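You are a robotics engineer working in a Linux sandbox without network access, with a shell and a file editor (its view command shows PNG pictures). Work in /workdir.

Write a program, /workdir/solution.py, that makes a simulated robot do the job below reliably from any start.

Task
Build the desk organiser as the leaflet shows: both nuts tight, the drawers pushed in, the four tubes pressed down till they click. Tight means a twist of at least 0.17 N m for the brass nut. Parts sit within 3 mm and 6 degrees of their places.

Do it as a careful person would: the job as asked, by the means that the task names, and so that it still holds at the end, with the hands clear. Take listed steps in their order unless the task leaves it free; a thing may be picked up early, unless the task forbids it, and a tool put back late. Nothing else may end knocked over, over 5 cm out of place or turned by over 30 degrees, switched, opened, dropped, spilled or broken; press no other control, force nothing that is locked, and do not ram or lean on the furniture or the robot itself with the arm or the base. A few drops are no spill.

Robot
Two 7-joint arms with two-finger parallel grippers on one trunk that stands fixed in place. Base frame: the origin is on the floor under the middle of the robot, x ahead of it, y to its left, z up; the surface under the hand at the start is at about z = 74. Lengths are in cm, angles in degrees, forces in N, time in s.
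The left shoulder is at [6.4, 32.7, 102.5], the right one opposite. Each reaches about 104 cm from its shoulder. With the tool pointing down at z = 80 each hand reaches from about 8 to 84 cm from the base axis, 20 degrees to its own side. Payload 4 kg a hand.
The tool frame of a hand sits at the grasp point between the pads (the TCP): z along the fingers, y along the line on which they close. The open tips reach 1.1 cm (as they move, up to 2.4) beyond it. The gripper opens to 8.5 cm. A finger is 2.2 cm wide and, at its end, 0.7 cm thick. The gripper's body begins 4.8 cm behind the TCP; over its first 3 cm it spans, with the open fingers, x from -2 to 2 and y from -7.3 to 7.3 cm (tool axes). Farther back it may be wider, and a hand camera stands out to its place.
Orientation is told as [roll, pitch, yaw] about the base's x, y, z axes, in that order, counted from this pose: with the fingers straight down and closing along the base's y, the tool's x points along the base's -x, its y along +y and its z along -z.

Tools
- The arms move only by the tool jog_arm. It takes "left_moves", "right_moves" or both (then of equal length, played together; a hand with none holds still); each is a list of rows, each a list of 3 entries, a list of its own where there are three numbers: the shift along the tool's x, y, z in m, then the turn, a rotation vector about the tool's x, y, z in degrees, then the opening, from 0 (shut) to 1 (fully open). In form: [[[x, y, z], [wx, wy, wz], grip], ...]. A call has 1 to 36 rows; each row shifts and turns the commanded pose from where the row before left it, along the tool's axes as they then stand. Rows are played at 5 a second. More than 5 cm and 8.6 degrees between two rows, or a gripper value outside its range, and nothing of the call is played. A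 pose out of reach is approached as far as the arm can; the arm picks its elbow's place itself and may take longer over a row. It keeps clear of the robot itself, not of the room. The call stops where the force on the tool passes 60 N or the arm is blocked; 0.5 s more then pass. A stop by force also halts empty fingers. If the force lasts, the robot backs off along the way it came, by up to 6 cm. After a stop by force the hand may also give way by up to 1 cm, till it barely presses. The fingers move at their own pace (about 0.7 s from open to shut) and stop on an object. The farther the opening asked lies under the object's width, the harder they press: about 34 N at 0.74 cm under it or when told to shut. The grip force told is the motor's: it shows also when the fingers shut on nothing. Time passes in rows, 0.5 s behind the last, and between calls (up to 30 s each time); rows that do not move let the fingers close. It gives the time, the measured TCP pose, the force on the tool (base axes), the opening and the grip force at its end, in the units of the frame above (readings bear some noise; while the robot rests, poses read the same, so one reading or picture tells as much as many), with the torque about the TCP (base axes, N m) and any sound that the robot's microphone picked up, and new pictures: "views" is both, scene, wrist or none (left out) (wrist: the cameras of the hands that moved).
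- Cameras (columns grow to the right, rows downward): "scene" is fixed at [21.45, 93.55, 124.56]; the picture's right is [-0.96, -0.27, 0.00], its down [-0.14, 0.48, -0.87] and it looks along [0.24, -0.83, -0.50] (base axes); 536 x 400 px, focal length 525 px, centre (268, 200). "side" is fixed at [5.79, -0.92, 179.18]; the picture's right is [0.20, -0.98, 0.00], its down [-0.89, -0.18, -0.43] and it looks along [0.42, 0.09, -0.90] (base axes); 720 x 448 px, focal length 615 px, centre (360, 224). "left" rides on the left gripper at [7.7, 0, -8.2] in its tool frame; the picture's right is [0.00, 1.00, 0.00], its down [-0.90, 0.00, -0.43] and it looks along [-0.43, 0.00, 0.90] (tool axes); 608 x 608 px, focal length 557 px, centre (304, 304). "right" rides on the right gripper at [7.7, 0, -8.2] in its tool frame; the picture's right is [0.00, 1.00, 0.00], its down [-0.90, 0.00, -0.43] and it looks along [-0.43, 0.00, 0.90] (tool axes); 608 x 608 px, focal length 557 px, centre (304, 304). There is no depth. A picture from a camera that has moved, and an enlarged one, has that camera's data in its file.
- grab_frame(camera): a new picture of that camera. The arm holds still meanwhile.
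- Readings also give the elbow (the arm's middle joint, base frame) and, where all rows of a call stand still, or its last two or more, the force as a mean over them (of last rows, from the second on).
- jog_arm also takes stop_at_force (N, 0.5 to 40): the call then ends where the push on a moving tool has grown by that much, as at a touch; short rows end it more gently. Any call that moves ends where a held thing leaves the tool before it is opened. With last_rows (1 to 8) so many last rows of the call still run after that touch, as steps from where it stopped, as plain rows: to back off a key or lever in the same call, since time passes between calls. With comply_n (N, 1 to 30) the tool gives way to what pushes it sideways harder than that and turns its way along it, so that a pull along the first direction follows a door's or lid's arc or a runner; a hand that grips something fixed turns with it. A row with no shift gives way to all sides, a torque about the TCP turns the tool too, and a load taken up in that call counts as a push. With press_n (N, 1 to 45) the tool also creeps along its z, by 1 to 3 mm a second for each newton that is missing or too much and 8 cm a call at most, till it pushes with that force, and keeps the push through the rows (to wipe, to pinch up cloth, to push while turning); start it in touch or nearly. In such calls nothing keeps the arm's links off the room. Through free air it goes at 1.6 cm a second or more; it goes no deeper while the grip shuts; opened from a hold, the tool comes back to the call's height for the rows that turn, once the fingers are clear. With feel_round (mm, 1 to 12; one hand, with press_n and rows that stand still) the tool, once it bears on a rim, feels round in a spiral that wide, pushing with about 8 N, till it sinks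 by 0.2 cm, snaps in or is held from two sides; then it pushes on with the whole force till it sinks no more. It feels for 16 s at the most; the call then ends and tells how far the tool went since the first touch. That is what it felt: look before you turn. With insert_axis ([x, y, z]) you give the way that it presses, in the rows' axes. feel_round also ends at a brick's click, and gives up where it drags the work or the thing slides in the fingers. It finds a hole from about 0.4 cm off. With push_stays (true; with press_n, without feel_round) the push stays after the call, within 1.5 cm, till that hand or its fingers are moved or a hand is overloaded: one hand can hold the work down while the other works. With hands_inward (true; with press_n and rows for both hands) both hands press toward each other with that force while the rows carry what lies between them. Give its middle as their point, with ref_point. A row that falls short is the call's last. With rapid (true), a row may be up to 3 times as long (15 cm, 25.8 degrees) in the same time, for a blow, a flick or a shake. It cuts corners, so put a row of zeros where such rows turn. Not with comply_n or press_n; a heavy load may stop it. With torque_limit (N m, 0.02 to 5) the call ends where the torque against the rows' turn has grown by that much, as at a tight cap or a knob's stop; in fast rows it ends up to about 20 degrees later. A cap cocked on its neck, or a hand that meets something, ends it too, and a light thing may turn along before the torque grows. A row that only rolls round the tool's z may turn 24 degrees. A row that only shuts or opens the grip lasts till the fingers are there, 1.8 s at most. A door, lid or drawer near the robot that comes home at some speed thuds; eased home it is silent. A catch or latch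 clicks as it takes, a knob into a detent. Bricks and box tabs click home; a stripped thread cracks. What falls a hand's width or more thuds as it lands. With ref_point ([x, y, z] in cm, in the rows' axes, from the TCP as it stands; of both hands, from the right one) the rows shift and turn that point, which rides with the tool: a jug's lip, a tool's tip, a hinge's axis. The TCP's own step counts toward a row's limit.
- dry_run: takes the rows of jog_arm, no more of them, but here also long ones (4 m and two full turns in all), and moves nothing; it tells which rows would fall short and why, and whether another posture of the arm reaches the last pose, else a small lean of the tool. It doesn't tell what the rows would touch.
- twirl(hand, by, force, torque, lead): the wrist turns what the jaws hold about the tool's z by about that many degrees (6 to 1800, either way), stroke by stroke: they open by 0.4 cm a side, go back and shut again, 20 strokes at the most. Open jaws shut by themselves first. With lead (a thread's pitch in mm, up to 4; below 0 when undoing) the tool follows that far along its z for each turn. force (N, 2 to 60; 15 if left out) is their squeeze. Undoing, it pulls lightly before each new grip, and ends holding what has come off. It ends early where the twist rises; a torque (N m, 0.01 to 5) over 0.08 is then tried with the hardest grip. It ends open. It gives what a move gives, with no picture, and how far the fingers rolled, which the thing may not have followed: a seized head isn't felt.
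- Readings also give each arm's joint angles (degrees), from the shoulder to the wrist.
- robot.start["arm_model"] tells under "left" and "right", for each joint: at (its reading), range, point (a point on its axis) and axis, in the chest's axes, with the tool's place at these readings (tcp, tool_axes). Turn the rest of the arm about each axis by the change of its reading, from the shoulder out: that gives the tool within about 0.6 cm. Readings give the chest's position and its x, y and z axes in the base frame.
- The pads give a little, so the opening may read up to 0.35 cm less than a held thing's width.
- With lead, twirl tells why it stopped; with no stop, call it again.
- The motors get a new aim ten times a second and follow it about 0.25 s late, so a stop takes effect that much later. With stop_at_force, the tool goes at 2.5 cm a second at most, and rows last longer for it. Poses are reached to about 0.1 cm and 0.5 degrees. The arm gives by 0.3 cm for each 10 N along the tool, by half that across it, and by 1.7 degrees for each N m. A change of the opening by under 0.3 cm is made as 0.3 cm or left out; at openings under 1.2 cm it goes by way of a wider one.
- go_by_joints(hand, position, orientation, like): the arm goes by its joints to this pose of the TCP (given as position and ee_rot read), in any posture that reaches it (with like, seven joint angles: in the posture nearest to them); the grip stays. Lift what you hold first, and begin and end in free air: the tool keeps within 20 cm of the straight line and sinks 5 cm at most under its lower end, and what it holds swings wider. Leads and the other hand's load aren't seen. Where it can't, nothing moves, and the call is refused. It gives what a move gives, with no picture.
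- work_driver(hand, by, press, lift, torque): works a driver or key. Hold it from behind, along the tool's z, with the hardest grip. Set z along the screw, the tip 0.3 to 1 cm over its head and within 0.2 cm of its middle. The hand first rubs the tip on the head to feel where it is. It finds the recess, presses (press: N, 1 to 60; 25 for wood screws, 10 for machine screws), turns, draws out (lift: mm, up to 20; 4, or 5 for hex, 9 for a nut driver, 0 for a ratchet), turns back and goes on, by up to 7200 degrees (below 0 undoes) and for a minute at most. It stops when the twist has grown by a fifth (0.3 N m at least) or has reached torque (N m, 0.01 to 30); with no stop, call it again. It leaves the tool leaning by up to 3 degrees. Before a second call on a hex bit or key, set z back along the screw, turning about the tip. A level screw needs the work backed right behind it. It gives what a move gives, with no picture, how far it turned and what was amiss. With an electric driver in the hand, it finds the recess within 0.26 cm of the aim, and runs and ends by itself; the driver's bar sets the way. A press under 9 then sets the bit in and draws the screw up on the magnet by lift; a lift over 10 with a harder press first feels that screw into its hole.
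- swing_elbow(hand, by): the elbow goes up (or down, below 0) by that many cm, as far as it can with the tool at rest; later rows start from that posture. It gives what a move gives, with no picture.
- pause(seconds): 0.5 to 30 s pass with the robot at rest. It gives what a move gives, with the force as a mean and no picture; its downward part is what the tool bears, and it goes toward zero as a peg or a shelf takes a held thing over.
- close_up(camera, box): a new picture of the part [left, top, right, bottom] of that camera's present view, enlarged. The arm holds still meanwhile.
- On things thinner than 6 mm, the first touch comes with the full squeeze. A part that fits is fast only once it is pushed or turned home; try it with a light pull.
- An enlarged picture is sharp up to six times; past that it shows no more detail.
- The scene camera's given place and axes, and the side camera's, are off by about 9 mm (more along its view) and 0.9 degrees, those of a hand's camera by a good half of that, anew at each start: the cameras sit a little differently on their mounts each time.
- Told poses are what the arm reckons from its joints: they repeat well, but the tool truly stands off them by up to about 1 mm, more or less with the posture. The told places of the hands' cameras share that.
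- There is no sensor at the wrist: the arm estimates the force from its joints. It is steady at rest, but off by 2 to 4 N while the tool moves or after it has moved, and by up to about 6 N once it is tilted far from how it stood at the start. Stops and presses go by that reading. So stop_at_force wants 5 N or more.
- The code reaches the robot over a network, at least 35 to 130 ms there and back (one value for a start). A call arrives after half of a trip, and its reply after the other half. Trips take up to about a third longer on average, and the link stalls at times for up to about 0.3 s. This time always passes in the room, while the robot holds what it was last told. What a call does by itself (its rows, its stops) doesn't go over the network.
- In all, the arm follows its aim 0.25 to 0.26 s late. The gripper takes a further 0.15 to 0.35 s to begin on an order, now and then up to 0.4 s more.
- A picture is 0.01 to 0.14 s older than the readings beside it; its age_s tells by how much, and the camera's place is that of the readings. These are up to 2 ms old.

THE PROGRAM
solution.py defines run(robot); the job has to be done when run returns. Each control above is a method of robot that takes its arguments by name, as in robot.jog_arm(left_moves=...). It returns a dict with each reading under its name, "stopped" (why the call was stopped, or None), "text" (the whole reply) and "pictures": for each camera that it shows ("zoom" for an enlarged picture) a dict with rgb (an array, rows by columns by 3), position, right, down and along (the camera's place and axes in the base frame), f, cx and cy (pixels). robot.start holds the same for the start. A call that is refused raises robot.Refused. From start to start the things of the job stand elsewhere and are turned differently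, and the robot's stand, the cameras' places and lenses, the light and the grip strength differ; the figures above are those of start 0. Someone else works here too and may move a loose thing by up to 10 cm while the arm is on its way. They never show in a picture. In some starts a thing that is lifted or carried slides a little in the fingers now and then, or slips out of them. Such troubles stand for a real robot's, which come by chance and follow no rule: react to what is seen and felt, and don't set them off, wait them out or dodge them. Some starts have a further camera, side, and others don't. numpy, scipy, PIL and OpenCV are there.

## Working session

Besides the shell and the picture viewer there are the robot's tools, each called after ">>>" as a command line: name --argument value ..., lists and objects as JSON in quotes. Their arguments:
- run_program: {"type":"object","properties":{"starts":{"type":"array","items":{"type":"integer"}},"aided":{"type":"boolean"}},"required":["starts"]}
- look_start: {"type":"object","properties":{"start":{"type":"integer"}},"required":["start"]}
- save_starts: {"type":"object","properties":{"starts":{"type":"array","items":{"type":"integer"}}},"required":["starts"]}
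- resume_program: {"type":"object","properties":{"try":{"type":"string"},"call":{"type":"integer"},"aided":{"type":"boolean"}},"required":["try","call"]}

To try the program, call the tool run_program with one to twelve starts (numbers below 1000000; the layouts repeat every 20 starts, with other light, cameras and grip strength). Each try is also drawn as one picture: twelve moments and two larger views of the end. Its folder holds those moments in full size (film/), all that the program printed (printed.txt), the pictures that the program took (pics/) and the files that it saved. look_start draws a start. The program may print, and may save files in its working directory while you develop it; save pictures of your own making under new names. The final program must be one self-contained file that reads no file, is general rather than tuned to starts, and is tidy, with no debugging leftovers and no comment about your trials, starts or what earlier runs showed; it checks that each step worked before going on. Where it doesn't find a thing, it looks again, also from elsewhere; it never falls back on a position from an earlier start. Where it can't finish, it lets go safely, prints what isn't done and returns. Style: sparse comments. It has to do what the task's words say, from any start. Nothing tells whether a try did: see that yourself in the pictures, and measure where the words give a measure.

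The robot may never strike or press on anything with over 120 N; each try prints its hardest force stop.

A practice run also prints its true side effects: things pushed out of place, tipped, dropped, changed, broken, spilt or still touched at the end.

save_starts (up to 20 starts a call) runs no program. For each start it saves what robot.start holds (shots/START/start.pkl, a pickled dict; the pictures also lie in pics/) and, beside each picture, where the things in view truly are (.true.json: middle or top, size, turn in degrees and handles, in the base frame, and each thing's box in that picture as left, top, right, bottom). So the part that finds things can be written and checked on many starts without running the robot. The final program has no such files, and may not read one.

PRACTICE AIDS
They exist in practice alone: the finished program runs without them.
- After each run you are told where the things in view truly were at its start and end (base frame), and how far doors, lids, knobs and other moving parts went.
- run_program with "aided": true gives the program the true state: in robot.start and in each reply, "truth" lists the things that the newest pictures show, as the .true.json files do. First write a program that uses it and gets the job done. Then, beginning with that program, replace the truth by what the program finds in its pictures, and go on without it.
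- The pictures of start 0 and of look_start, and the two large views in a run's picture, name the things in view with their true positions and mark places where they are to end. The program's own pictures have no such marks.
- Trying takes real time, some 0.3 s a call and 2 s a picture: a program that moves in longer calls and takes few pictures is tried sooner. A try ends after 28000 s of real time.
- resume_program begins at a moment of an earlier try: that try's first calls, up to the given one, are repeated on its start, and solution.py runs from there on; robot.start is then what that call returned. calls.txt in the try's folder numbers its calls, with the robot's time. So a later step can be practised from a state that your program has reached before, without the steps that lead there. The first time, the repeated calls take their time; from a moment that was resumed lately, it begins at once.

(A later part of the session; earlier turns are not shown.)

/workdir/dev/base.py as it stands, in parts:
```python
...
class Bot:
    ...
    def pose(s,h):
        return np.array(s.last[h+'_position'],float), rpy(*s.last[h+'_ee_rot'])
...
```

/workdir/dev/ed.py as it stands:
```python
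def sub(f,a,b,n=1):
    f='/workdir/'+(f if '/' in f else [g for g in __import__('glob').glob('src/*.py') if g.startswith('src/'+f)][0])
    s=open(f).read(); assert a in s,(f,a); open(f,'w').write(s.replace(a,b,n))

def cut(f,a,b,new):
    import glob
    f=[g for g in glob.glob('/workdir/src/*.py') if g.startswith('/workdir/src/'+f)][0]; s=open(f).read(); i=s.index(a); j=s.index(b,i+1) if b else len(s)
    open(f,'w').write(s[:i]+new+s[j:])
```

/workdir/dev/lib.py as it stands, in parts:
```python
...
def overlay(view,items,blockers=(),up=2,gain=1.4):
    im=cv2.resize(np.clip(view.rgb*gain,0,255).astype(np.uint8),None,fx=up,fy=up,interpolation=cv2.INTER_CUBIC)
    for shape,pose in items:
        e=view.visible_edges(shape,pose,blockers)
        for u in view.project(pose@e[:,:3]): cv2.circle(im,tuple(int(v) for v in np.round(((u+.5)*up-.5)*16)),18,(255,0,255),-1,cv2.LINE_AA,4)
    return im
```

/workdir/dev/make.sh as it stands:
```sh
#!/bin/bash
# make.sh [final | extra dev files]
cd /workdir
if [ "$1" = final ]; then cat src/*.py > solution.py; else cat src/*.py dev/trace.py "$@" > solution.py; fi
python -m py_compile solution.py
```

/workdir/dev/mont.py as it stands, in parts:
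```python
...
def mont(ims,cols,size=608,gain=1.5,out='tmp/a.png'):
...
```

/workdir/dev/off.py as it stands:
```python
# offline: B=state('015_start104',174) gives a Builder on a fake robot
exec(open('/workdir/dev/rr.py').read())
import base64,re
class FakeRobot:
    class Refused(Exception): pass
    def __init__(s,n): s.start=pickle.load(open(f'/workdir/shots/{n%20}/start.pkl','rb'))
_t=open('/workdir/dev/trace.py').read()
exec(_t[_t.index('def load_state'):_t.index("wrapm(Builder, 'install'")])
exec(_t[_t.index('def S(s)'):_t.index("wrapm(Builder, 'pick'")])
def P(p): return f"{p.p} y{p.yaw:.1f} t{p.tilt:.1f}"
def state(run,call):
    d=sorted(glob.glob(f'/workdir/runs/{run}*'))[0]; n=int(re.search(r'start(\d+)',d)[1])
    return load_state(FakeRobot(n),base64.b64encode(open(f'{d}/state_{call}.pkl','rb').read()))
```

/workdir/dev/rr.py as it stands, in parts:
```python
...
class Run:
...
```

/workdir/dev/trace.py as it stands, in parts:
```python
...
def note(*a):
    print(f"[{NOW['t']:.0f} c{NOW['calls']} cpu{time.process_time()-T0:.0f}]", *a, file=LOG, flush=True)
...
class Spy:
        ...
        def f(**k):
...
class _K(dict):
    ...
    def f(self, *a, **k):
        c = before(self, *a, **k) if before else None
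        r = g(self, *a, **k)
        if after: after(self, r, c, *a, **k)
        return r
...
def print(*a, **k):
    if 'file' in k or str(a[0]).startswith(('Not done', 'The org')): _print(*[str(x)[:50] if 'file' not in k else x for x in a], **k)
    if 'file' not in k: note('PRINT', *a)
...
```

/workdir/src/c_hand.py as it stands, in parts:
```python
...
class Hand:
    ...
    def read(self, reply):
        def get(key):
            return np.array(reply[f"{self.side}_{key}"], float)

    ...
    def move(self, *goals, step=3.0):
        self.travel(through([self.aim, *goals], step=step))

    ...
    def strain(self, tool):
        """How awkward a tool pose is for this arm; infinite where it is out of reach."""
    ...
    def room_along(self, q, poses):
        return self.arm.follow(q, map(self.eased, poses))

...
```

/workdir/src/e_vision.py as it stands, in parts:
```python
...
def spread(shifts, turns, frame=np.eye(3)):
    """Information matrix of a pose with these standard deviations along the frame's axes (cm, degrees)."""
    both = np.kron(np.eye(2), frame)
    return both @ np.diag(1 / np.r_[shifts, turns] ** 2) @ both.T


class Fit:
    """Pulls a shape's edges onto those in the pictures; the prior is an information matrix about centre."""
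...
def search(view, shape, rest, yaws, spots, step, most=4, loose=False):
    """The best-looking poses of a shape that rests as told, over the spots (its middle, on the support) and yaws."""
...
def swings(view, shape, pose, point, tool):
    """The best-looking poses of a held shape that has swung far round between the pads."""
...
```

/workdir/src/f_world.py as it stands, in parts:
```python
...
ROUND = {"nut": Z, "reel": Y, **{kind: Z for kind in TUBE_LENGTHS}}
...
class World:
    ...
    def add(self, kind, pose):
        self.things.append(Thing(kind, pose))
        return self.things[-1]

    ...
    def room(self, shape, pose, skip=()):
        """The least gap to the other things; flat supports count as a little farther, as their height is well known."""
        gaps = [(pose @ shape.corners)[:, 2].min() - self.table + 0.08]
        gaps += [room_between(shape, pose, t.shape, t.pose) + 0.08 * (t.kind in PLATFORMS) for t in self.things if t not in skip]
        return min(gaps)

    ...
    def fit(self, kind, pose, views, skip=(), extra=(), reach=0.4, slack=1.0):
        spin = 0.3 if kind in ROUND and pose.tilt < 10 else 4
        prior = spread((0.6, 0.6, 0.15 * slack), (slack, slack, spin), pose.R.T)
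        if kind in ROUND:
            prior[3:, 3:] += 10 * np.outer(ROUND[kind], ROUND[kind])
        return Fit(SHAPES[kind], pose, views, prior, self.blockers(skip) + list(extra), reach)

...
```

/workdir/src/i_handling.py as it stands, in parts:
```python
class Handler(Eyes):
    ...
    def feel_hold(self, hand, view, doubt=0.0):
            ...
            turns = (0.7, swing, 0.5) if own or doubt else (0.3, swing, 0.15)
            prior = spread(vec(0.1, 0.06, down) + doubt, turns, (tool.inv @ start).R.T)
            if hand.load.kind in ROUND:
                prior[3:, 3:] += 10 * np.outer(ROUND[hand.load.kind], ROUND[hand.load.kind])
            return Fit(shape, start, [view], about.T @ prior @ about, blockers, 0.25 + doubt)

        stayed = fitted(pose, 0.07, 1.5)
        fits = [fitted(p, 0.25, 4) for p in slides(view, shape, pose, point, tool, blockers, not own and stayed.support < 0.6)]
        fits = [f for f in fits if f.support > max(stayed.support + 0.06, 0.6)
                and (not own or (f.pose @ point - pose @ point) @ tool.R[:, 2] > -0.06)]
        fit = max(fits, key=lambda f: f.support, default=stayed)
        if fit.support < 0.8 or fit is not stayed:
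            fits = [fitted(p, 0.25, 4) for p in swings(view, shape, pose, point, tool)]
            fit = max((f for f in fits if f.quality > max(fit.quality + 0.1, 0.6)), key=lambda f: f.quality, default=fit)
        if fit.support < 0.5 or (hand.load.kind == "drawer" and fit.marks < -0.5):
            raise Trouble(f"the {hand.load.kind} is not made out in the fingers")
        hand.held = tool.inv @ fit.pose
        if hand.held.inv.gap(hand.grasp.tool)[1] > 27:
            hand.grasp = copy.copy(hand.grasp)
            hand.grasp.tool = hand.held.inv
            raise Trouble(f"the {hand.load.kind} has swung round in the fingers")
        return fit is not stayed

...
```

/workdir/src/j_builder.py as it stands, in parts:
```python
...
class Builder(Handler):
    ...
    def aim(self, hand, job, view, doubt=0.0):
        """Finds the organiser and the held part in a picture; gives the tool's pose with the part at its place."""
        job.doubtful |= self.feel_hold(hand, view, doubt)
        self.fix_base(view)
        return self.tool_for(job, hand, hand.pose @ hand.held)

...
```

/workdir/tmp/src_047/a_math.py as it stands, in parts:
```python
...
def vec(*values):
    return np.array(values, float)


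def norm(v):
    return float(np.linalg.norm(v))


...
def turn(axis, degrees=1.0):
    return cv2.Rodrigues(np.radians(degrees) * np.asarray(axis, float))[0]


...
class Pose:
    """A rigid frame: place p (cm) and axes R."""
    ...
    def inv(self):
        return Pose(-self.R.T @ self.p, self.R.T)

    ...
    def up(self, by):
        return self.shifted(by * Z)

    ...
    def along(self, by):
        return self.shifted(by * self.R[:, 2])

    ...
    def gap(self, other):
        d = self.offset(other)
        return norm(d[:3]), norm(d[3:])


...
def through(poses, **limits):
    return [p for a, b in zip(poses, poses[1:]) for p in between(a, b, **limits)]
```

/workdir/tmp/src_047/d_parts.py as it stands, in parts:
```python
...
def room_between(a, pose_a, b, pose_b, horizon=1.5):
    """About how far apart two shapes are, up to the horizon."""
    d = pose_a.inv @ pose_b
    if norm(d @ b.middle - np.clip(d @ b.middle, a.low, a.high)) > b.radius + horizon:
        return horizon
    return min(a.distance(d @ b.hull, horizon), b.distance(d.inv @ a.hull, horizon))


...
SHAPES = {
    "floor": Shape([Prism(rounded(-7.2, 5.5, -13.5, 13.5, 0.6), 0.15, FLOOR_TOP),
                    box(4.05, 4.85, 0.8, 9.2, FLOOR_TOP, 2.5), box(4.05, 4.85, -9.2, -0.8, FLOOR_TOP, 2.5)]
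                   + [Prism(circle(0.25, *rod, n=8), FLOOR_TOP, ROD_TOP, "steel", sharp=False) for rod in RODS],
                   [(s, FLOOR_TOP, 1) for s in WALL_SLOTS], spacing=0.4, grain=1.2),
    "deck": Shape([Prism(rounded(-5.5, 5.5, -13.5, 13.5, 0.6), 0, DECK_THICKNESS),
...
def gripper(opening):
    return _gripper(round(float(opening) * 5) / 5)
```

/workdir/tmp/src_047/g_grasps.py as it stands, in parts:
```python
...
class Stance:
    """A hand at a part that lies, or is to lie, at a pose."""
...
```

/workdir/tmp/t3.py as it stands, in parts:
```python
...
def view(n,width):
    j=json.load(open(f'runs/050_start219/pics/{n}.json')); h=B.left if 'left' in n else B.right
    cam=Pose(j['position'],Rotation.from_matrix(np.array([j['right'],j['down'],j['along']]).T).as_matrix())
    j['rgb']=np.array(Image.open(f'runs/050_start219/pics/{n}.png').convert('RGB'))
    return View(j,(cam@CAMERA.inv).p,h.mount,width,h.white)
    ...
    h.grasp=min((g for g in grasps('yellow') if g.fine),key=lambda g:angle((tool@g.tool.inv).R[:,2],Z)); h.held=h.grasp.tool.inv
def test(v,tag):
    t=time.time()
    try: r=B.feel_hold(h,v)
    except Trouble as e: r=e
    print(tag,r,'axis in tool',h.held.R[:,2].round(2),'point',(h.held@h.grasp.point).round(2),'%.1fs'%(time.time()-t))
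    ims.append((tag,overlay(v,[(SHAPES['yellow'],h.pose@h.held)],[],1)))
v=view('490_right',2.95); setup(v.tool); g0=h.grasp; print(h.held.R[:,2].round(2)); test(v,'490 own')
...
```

View /workdir/tmp/a.png

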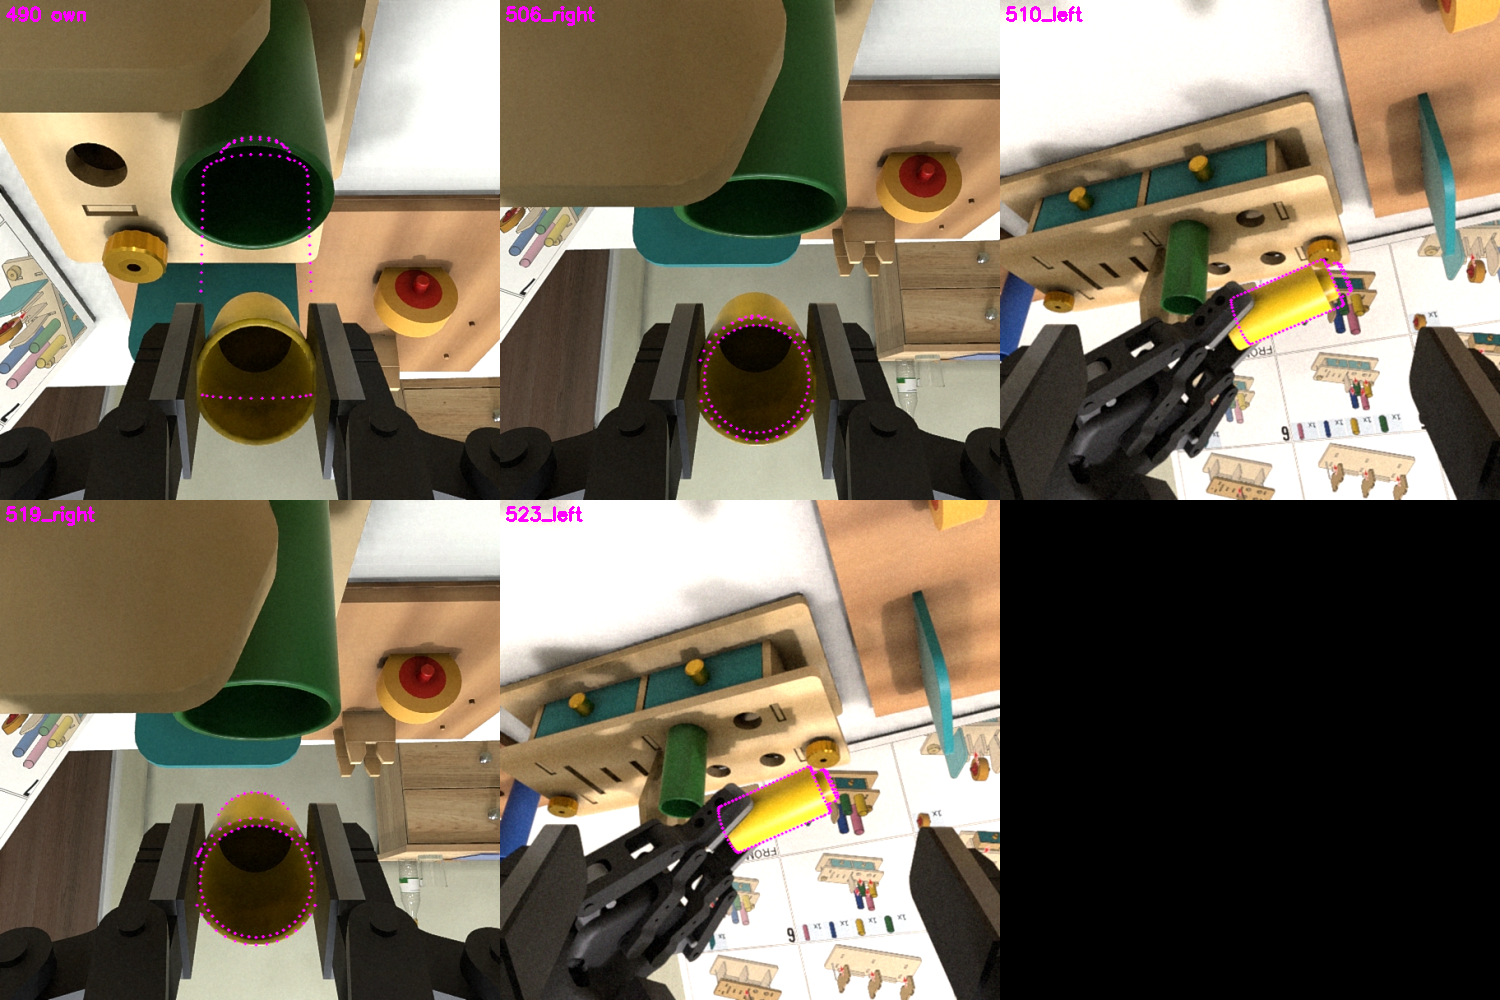

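```bash
cd /workdir && cat > tmp/e1.py <<'EOF'
exec(open('dev/ed.py').read())
sub('i','''        fits = [f for f in fits if f.support > max(stayed.support + 0.06, 0.6)
''','''        fits = [f for f in fits if f.support > max(stayed.support + 0.06, 0.6) and f.colour > 0.35
''')
sub('i','''        if fit.support < 0.8 or fit is not stayed:
''','''        if fit.support < 0.8 or fit.colour < 0.35 or fit is not stayed:
''')
sub('i','''max(fit.quality + 0.1, 0.6)''','''max(fit.quality + 0.1, 0.5)''')
sub('i','''        if fit.support < 0.5 or (hand''','''        if fit.support < 0.5 or fit.colour < 0.25 or (hand''')
EOF
python tmp/e1.py && dev/make.sh && sed -i 's/^def test(v,tag):/_F=Fit.__init__\nALLF=[]\ndef _i(s,*a,**k): _F(s,*a,**k); ALLF.append(s)\nFit.__init__=_i\ndef test(v,tag):\n    ALLF.clear()/; s/^    ims.append/    print("   ",[(round(f.support,2),round(f.colour,2),f.count,round(heading((h.pose.R.T@f.pose.R[:,2])[[2,0]]*(-1,1)))) for f in ALLF])\n    ims.append/' tmp/t3.py && python tmp/t3.py
```

```text
[-0.47 -0.   -0.88]
490 own the yellow has swung round in the fingers axis in tool [ 0.61 -0.   -0.8 ] point [-1.17 -0.    1.87] 0.8s
    [(0.59, 0.33, 133, -27), (0.67, 0.21, 83, -52), (0.64, 0.13, 83, -50), (0.64, 0.12, 152, -31), (0.64, 0.15, 144, -29), (0.7, 0.71, 81, 37), (0.61, 0.68, 81, 37), (0.66, 0.72, 83, 34), (0.52, 0.75, 89, 51), (0.72, 0.56, 84, -138)]
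506_right the yellow has swung round in the fingers axis in tool [ 0.55  0.   -0.84] point [-1.48  0.01  2.55] 0.9s
    [(0.51, 0.33, 132, -28), (0.57, 0.21, 143, -21), (0.57, 0.21, 135, -16), (0.58, 0.32, 132, -7), (0.48, 0.11, 137, -10), (0.68, 0.78, 81, 37), (0.63, 0.73, 81, 37), (0.73, 0.78, 80, 33), (0.56, 0.78, 90, 50), (0.58, 0.56, 84, -138)]
510_left the yellow has swung round in the fingers axis in tool [ 0.45  0.   -0.9 ] point [-1.21 -0.01  2.26] 1.6s
    [(0.41, 0.42, 119, -28), (0.55, 0.68, 102, -3), (0.49, 0.67, 104, -3), (0.51, 0.22, 111, -45), (0.47, 0.05, 70, -25), (0.47, 0.71, 86, 17), (0.73, 0.77, 89, 26), (0.61, 0.85, 104, 29), (0.45, 0.62, 107, -8), (0.64, 0.79, 84, 22)]
519_right the yellow has swung round in the fingers axis in tool [ 0.42 -0.   -0.91] point [-0.82 -0.01  2.06] 0.7s
    [(0.47, 0.31, 133, -28), (0.55, 0.31, 133, -10), (0.6, 0.39, 132, -19), (0.59, 0.23, 143, -21), (0.63, 0.25, 131, -7), (0.64, 0.8, 80, 42), (0.55, 0.67, 91, 32), (0.6, 0.67, 81, 37), (0.81, 0.75, 98, 25), (0.62, 0.56, 84, -138)]
523_left the yellow has swung round in the fingers axis in tool [ 0.44  0.   -0.9 ] point [-1.22 -0.01  1.8 ] 1.5s
    [(0.46, 0.26, 121, -27), (0.56, 0.62, 114, -3), (0.53, 0.08, 97, -34), (0.56, 0.19, 126, -48), (0.51, 0.15, 105, -35), (0.67, 0.91, 107, 26), (0.55, 0.66, 91, 18), (0.64, 0.7, 108, 27), (0.52, 0.74, 108, 38), (0.47, 0.71, 84, 18)]
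```

```bash
cd /workdir && cat > tmp/t4.py <<'EOF'
exec(open('dev/off.py').read())
import os
ims=[];n=0
for d in sorted(glob.glob('runs/04[0-8]_*')+glob.glob('runs/03[5-9]_*')):
    if not os.path.exists(d+'/trace.pkl'): continue
    L=open(d+'/log.txt').read().split('\n'); R=None
    for a,b in zip(L,L[1:]):
        m=re.search(r'c(\d+) cpu.*FIT (\d+) (held|SLID) (\w+) \[(\d+)\].* q([\d.]+) s([\d.]+) c([\d.]+) n(\d+)',a); t=re.search(r'in tool \[(.*?)\] \[(.*?)\]',b)
        if not(m and t) or (float(m[7])>=0.8 and m[3]=='held'): continue
        R=R or Run(d); f=R.t['fits'][int(m[2])]
        try: v=R.view(f['views'][0])
        except FileNotFoundError: continue
        v.camera=Pose(*f['cams'][0]); pose=Pose(*f['pose']); shape=SHAPES[m[4]]
        bl=[(SHAPES.get(k) or gripper(k),Pose(p,Rr),mm) for k,p,Rr,mm in f['blockers']]
        tool=v.tool if not bl else min((b_[1] for b_ in bl[:2]),key=lambda p:norm(p.p-pose.p))
        point=pose.inv@(tool@np.array(t[1].split(),float)); n+=1
        def fitted(start):
            about=np.eye(6); about[:3,3:]=-np.radians(np.cross(np.eye(3),point))
            prior=spread(vec(0.1,0.06,0.25),(0.7,4,0.5),(tool.inv@start).R.T)
            if m[4] in ROUND: prior[3:,3:]+=10*np.outer(ROUND[m[4]],ROUND[m[4]])
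            return Fit(shape,start,[v],about.T@prior@about,bl,0.25)
        best=max((fitted(p) for p in swings(v,shape,Pose(*f['before']),point,tool)),key=lambda f:f.quality)
        if best.quality>max(f['q']+0.1,0.5):
            print(d[5:],m[1],m[3],m[4],'own' if not bl else 'side','q',m[6],'s',m[7],'->%.2f s%.2f n%d'%(best.quality,best.support,best.count),np.round(pose.gap(best.pose),1))
            ims+=[('old',overlay(v,[(shape,pose)],bl,1)),('new',overlay(v,[(shape,best.pose)],bl,1))]
print(n); mont(ims[:24],6,300)
EOF
python tmp/t4.py
```

```text
041_start1015 78 held wall own q 0.44 s 0.52 ->0.62 s0.65 n148 [  5.4 108.7]
041_start1015 96 held wall own q 0.52 s 0.67 ->0.67 s0.75 n73 [ 2.5 35.5]
041_start1018 567 SLID drawer own q 0.59 s 0.69 ->0.74 s0.76 n156 [0.2 5.5]
041_start1022 604 SLID divider own q 0.50 s 0.65 ->0.61 s0.62 n188 [ 2.7 18.1]
048_start1023 296 held deck own q 0.31 s 0.66 ->0.57 s0.59 n98 [ 1.7 25.9]
87
```

View /workdir/tmp/a.png

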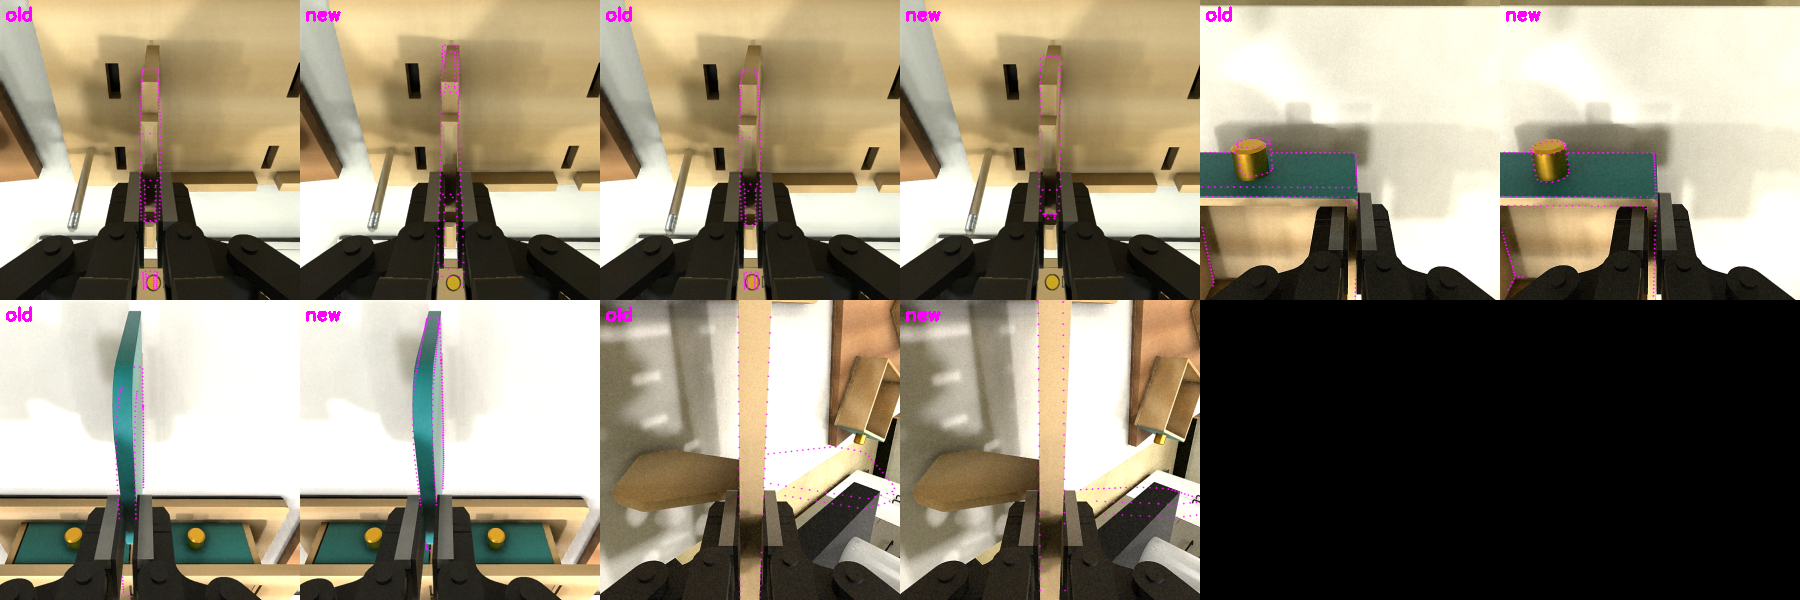

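```bash
cd /workdir && cat dev/drop.py | head -40; cat tmp/p.py; cat > dev/swing.py <<'EOF'
import random
SW = random.Random()
_grip = Builder.grip
SWUNG = set()
def grip(self, hand, thing, grasp, pose):
    if not SWUNG: SW.seed(round(self.floor.pose.p[0] * 100) + round(float(hand.white[0]) * 10)); SWUNG.add(0)
    if thing in self.world.things and not thing.seat and SW.random() < PSWING.get(thing.kind, 0.3):
        for _ in range(12):
            a = SW.choice((1, -1)) * SW.uniform(28, 55) * (0.6 if thing.kind in ('deck', 'drawer') else 1)
            g = copy.copy(grasp); R = turn(grasp.tool.R[:, 1], a)
            g.tool = Pose(grasp.point + R @ (grasp.tool.p - grasp.point), R @ grasp.tool.R)
            st = Stance(hand, g, pose, 0)
            if (hand.strain(st.tool) + hand.strain(st.hover) < np.inf and self.planner.room(st, [thing]) > 0.3
                    and room_between(gripper(g.opening), g.tool, thing.shape, Pose()) > 0.1
                    and hand.room_along(hand.q, through([hand.aim, hand.aim.along(-4), st.hover, st.tool, st.tool.up(5)])) > 2):
                note(' HARNESS swing', thing.kind, round(a))
                hand.move(hand.aim.along(-4), st.hover)
                _grip(self, hand, thing, g, pose)
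                hand.move(hand.aim.up(1.5), step=0.5); hand.move(hand.aim.up(7))
                hand.grasp, hand.held = grasp, grasp.tool.inv
                return
    _grip(self, hand, thing, grasp, pose)
Builder.grip = grip
EOF
echo "PSWING = {'wall': 0.3, 'deck': 0.4, 'nut': 0.25, 'drawer': 0.3, 'reel': 0.4, 'divider': 0.5}" > tmp/ps.py; dev/make.sh tmp/ps.py dev/swing.py
```

```text
# ---- practice harness: lets go of a carried part on purpose, to exercise the recovery ----
RNG = np.random.default_rng(int(time.time() * 1000) % 2**31)
DROP = {'p': globals().get('DROP_P', {}), 'armed': False, 'seen': set()}
def _arm(s, job):
    if job.name not in DROP['seen']:
        DROP['seen'].add(job.name); DROP['armed'] = RNG.random() < DROP['p'].get(job.kind, DROP['p'].get('*', 0.4))
wrapm(Builder, 'install', None, _arm)
_travel = Hand.travel
def travel(self, poses):
    if self.load and DROP['armed'] and len(poses) > 5:
        DROP['armed'] = False
        poses = [self.eased(p) for p in poses]
        k = int(RNG.integers(2, min(len(poses), 32) + 1)); part = (poses + poses[-1:] * 4)[:k + 4]
        rows = self.rows(part); wide = min((self.grasp.width + 1.0) / FULL_OPENING, 1)
        for r in rows[k - 1:]: r[2] = wide
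        load, self.load = self.load, None
        self.read(self.robot.jog_arm(**{self.side + '_moves': rows})); self.aim = part[-1]
        note(' HARNESS drop', load.kind, k, 'of', len(poses), self.pose.p)
        self.load = load; self.opening = 1; self.set_opening(0)
        return
    return _travel(self, poses)
Hand.travel = travel
DROP_P={'*':0.3,'deck':0.4}
```

>>> run_program --starts '[1040,1041,1042,1043]' --aided true

```text
start 1040: the program ran to its end; ended at 1340 s after 562 calls; force stops 0; side effects: none; picture: runs/052_start1040/film.png
truly, at the start (base frame, cm): organiser floor middle [55.7, 11.0, 77.6], turned -90.0 degrees; handled deck middle [40.0, 11.0, 77.9], turned -90.0 degrees; side wall middle [58.4, 46.7, 77.4], turned -95.0 degrees; side wall middle [58.0, 42.3, 77.4], turned -95.0 degrees; side wall middle [57.5, 37.8, 77.4], turned -95.0 degrees; little drawer middle [43.4, -11.0, 77.2], turned -88.0 degrees; little drawer middle [37.8, -25.2, 77.2], turned -9.0 degrees; forked cheek middle [46.9, 47.8, 77.1], turned -95.0 degrees; forked cheek middle [46.5, 43.4, 77.1], turned -95.0 degrees; tape reel middle [44.7, 34.5, 76.9], turned -95.0 degrees; note divider middle [56.9, 31.3, 78.6], turned -95.0 degrees; brass nut middle [40.9, 50.7, 76.0], turned -67.0 degrees; brass nut middle [39.2, 38.5, 76.0], turned -10.0 degrees; pencil tube middle [58.4, -19.3, 79.4], turned 92.0 degrees; pencil tube middle [58.0, -8.1, 79.4], turned 92.0 degrees; pencil tube middle [53.6, -33.9, 75.5], turned 149.0 degrees
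truly, at the end (base frame, cm): organiser floor middle [55.8, 11.0, 77.6], turned -90.0 degrees; handled deck middle [56.7, 11.1, 83.4], turned -90.0 degrees; side wall middle [56.6, 21.1, 77.4], turned -90.0 degrees; side wall middle [56.7, 11.1, 77.4], turned -90.0 degrees; side wall middle [56.7, 1.0, 77.4], turned -90.0 degrees; little drawer middle [55.5, 16.1, 77.2], turned -90.0 degrees; little drawer middle [55.5, 6.1, 77.2], turned -90.0 degrees; forked cheek middle [56.7, 5.5, 82.2], turned -90.0 degrees; forked cheek middle [56.7, 8.3, 82.2], turned -89.0 degrees; tape reel middle [56.7, 6.8, 83.5], turned -89.0 degrees; note divider middle [56.7, 2.9, 83.7], turned -89.0 degrees; brass nut middle [58.7, -0.9, 81.1], turned -19.0 degrees; brass nut middle [58.6, 22.9, 81.1], turned 155.0 degrees; pencil tube middle [59.3, 18.8, 84.5], turned 92.0 degrees; pencil tube middle [59.4, 14.1, 84.5], turned 123.0 degrees; pencil tube middle [53.9, 18.7, 83.0], turned 31.0 degrees
The organiser is built.

start 1041: the program ran to its end; ended at 1737 s after 783 calls; force stops 0; side effects: none; picture: runs/052_start1041/film.png
truly, at the start (base frame, cm): organiser floor middle [59.6, -0.5, 77.6], turned -92.0 degrees; handled deck middle [45.0, 1.0, 77.9], turned -90.0 degrees; side wall middle [61.2, 37.8, 77.4], turned -89.0 degrees; side wall middle [61.3, 33.3, 77.4], turned -89.0 degrees; side wall middle [61.4, 28.8, 77.4], turned -89.0 degrees; little drawer middle [46.0, -23.0, 77.2], turned -112.0 degrees; little drawer middle [54.2, -37.5, 77.2], turned -71.0 degrees; forked cheek middle [49.7, 37.6, 77.1], turned -89.0 degrees; forked cheek middle [49.8, 33.1, 77.1], turned -89.0 degrees; tape reel middle [49.1, 24.0, 76.9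], turned -89.0 degrees; note divider middle [61.6, 22.3, 78.6], turned -89.0 degrees; brass nut middle [43.6, 40.1, 76.0], turned 16.0 degrees; brass nut middle [45.7, 29.5, 76.0], turned 168.0 degrees; pencil tube middle [65.2, -31.2, 79.4], turned 92.0 degrees; pencil tube middle [64.8, -20.0, 79.4], turned 92.0 degrees; pencil tube middle [65.0, -25.6, 77.9], turned 92.0 degrees
truly, at the end (base frame, cm): organiser floor middle [60.1, -1.4, 77.6], turned -93.0 degrees; handled deck middle [60.9, -1.4, 83.4], turned -93.0 degrees; side wall middle [61.5, 8.5, 77.4], turned -93.0 degrees; side wall middle [60.9, -1.4, 77.4], turned -93.0 degrees; side wall middle [60.4, -11.4, 77.4], turned -93.0 degrees; little drawer middle [60.0, 3.7, 77.2], turned -93.0 degrees; little drawer middle [59.5, -6.3, 77.2], turned -93.0 degrees; forked cheek middle [60.6, -7.0, 82.2], turned -93.0 degrees; forked cheek middle [60.8, -4.2, 82.2], turned 87.0 degrees; tape reel middle [60.8, -5.6, 83.5], turned -93.0 degrees; note divider middle [60.5, -9.6, 83.7], turned -93.0 degrees; brass nut middle [62.3, -13.4, 81.1], turned 51.0 degrees; brass nut middle [63.6, 10.3, 81.1], turned 30.0 degrees; pencil tube middle [64.0, 6.1, 84.5], turned 108.0 degrees; pencil tube middle [63.8, 1.4, 84.5], turned -15.0 degrees; pencil tube middle [58.7, 6.4, 83.0], turned 88.0 degrees
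The organiser is built.

start 1042: the program ran to its end; ended at 1509 s after 674 calls; force stops 0; side effects: none; picture: runs/052_start1042/film.png
truly, at the start (base frame, cm): organiser floor middle [65.6, 1.0, 77.6], turned -90.0 degrees; handled deck middle [50.0, 1.0, 77.9], turned -90.0 degrees; side wall middle [66.3, 37.2, 77.4], turned -87.0 degrees; side wall middle [66.5, 32.7, 77.4], turned -87.0 degrees; side wall middle [66.8, 28.3, 77.4], turned -87.0 degrees; little drawer middle [55.2, -22.9, 77.2], turned -86.0 degrees; little drawer middle [52.4, -38.3, 77.2], turned 106.0 degrees; forked cheek middle [54.8, 36.7, 77.1], turned -87.0 degrees; forked cheek middle [55.1, 32.2, 77.1], turned -87.0 degrees; tape reel middle [54.5, 23.1, 76.9], turned -87.0 degrees; note divider middle [67.1, 21.8, 78.6], turned -87.0 degrees; brass nut middle [48.8, 37.0, 76.0], turned 84.0 degrees; brass nut middle [47.7, 29.3, 76.0], turned 93.0 degrees; pencil tube middle [70.4, -30.8, 79.4], turned 94.0 degrees; pencil tube middle [69.7, -19.6, 79.4], turned 94.0 degrees; pencil tube middle [70.1, -25.2, 77.9], turned 94.0 degrees
truly, at the end (base frame, cm): organiser floor middle [65.9, 0.7, 77.6], turned -91.0 degrees; handled deck middle [66.8, 0.7, 83.4], turned -91.0 degrees; side wall middle [66.9, 10.6, 77.4], turned -91.0 degrees; side wall middle [66.8, 0.7, 77.4], turned -91.0 degrees; side wall middle [66.6, -9.3, 77.4], turned -91.0 degrees; little drawer middle [65.7, 5.8, 77.2], turned -91.0 degrees; little drawer middle [65.5, -4.3, 77.2], turned -91.0 degrees; forked cheek middle [66.7, -4.9, 82.2], turned -91.0 degrees; forked cheek middle [66.8, -2.1, 82.2], turned -91.0 degrees; tape reel middle [66.7, -3.5, 83.5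], turned -91.0 degrees; note divider middle [66.7, -7.5, 83.7], turned -90.0 degrees; brass nut middle [68.5, -11.3, 81.1], turned 133.0 degrees; brass nut middle [69.0, 12.5, 81.1], turned 52.0 degrees; pencil tube middle [69.6, 8.3, 84.5], turned -177.0 degrees; pencil tube middle [69.5, 3.6, 84.5], turned 123.0 degrees; pencil tube middle [64.2, 8.4, 83.0], turned -87.0 degrees
The organiser is built.

start 1043: the program ran to its end; ended at 2256 s after 1046 calls; force stops 0; side effects: none; picture: runs/052_start1043/film.png
truly, at the start (base frame, cm): organiser floor middle [60.6, 1.0, 77.6], turned -90.0 degrees; handled deck middle [45.0, 1.0, 77.9], turned -90.0 degrees; side wall middle [61.9, 36.8, 77.4], turned -97.0 degrees; side wall middle [61.3, 32.4, 77.4], turned -97.0 degrees; side wall middle [60.8, 27.9, 77.4], turned -97.0 degrees; little drawer middle [42.2, -23.7, 77.2], turned -116.0 degrees; little drawer middle [54.3, -37.3, 77.2], turned -37.0 degrees; forked cheek middle [50.5, 38.2, 77.1], turned -97.0 degrees; forked cheek middle [49.9, 33.8, 77.1], turned -97.0 degrees; tape reel middle [47.8, 24.9, 76.9], turned -97.0 degrees; note divider middle [60.0, 21.4, 78.6], turned -97.0 degrees; brass nut middle [44.7, 34.6, 76.0], turned -154.0 degrees; brass nut middle [43.0, 29.9, 76.0], turned -109.0 degrees; pencil tube middle [75.9, -29.6, 75.5], turned 96.0 degrees; pencil tube middle [62.3, -19.4, 79.4], turned 97.0 degrees; pencil tube middle [63.0, -24.9, 77.9], turned 97.0 degrees
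truly, at the end (base frame, cm): organiser floor middle [60.7, 1.1, 77.6], turned -90.0 degrees; handled deck middle [61.5, 1.1, 83.4], turned -90.0 degrees; side wall middle [61.6, 11.1, 77.4], turned 90.0 degrees; side wall middle [61.5, 1.1, 77.4], turned -90.0 degrees; side wall middle [61.4, -8.9, 77.4], turned -91.0 degrees; little drawer middle [60.4, 6.2, 77.2], turned -90.0 degrees; little drawer middle [60.3, -3.9, 77.2], turned -90.0 degrees; forked cheek middle [61.5, -5.9, 82.2], turned -90.0 degrees; forked cheek middle [61.5, -1.2, 82.4], turned -90.0 degrees; tape reel middle [61.6, -3.2, 83.4], turned -90.0 degrees; note divider middle [61.5, -8.0, 84.0], turned -90.0 degrees; brass nut middle [63.4, -10.8, 81.1], turned -98.0 degrees; brass nut middle [63.6, 13.0, 81.1], turned -164.0 degrees; pencil tube middle [64.3, 8.8, 84.5], turned 35.0 degrees; pencil tube middle [64.3, 4.1, 84.5], turned -8.0 degrees; pencil tube middle [58.9, 8.8, 83.0], turned 96.0 degrees
Not done: reel
```

```bash
cd /workdir && for s in 1040 1041 1042 1043; do echo "== $s"; grep -E "HARNESS|PRINT|WIGGLE|SETDOWN" runs/052_start$s/log.txt | sed -E 's/^\[[0-9]+ (c[0-9]+) cpu[0-9]+\] +/\1 /; s/SETDOWN.*/SETDOWN/; s/PRINT //; s/ in the fingers//' | tr '\n' ';' | cut -c1-3000; echo; done
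```

```text
== 1040
c158 WIGGLE 0.15 0.2;c243 left drawer: the drawer lies otherwise than it seemed;c249 left drawer: the drawer lies otherwise than it seemed;c257 HARNESS swing drawer 17;c301 HARNESS swing drawer 27;c341 HARNESS swing green 32;c355 green tube: the green has swung round;c562 The organiser is built.;

== 1041
c128 HARNESS swing deck 33;c138 deck: the deck has swung round;c141 SETDOWN;c426 WIGGLE 0.15 0.47;c460 HARNESS swing blue 30;c470 blue tube: the blue has swung round;c480 blue tube: the blue has swung round;c517 HARNESS swing pink -45;c528 pink tube: the pink has swung round;c532 SETDOWN;c603 HARNESS swing cheek 30;c617 WIGGLE 0.15 0.47;c620 WIGGLE 0.25 0.47;c623 WIGGLE 0.35 0.47;c626 inner cheek: the cheek does not go into its place;c637 inner cheek: the cheek has swung round;c641 SETDOWN;c783 The organiser is built.;

== 1042
c118 WIGGLE 0.15 0.47;c205 SETDOWN;c408 HARNESS swing yellow 34;c418 yellow tube: the yellow has swung round;c428 yellow tube: the yellow has swung round;c476 HARNESS swing pink -29;c487 pink tube: the pink has swung round;c501 pink tube: the right hand does not reach [68.  9. 91.];c513 pink tube: the right hand does not reach [68.  9. 91.];c515 SETDOWN;c674 The organiser is built.;

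== 1043
c70 HARNESS swing wall 34;c80 right wall: the wall has swung round;c83 SETDOWN;c125 WIGGLE 0.15 0.47;c149 WIGGLE 0.15 0.47;c159 HARNESS swing wall 28;c176 left wall: the wall has swung round;c392 HARNESS swing drawer 27;c406 right drawer: the drawer has swung round;c410 SETDOWN;c439 HARNESS swing drawer 19;c522 HARNESS swing blue 30;c532 blue tube: the blue has swung round;c628 HARNESS swing cheek 28;c652 WIGGLE 0.15 0.47;c655 WIGGLE 0.25 0.47;c658 WIGGLE 0.35 0.47;c661 inner cheek: the cheek does not go into its place;c684 WIGGLE 0.15 0.47;c687 WIGGLE 0.25 0.47;c690 WIGGLE 0.35 0.47;c693 inner cheek: the cheek does not go into its place;c716 WIGGLE 0.15 0.47;c719 WIGGLE 0.25 0.47;c722 WIGGLE 0.35 0.47;c725 inner cheek: the cheek does not go into its place;c729 SETDOWN;c756 inner cheek: the cheek lies otherwise than it seemed;c763 inner cheek: the cheek lies otherwise than it seemed;c855 HARNESS swing reel -39;c869 WIGGLE 0.15 0.2;c871 WIGGLE 0.25 0.2;c877 reel: the organiser is not where it was;c890 reel: the organiser is not where it was;c902 reel: the organiser is not where it was;c914 reel: the organiser is not where it was;c926 reel: the organiser is not where it was;c940 reel: the organiser is not where it was;c952 reel: the organiser is not where it was;c970 reel: the organiser is not where it was;c982 reel: the organiser is not where it was;c994 reel: the organiser is not where it was;c1008 reel: the organiser is not where it was;c1020 reel: the organiser is not where it was;c1032 reel: the organiser is not where it was;c1044 reel: the organiser is not where it was;c1044 reel: given up;c1046 Not done: reel;
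```

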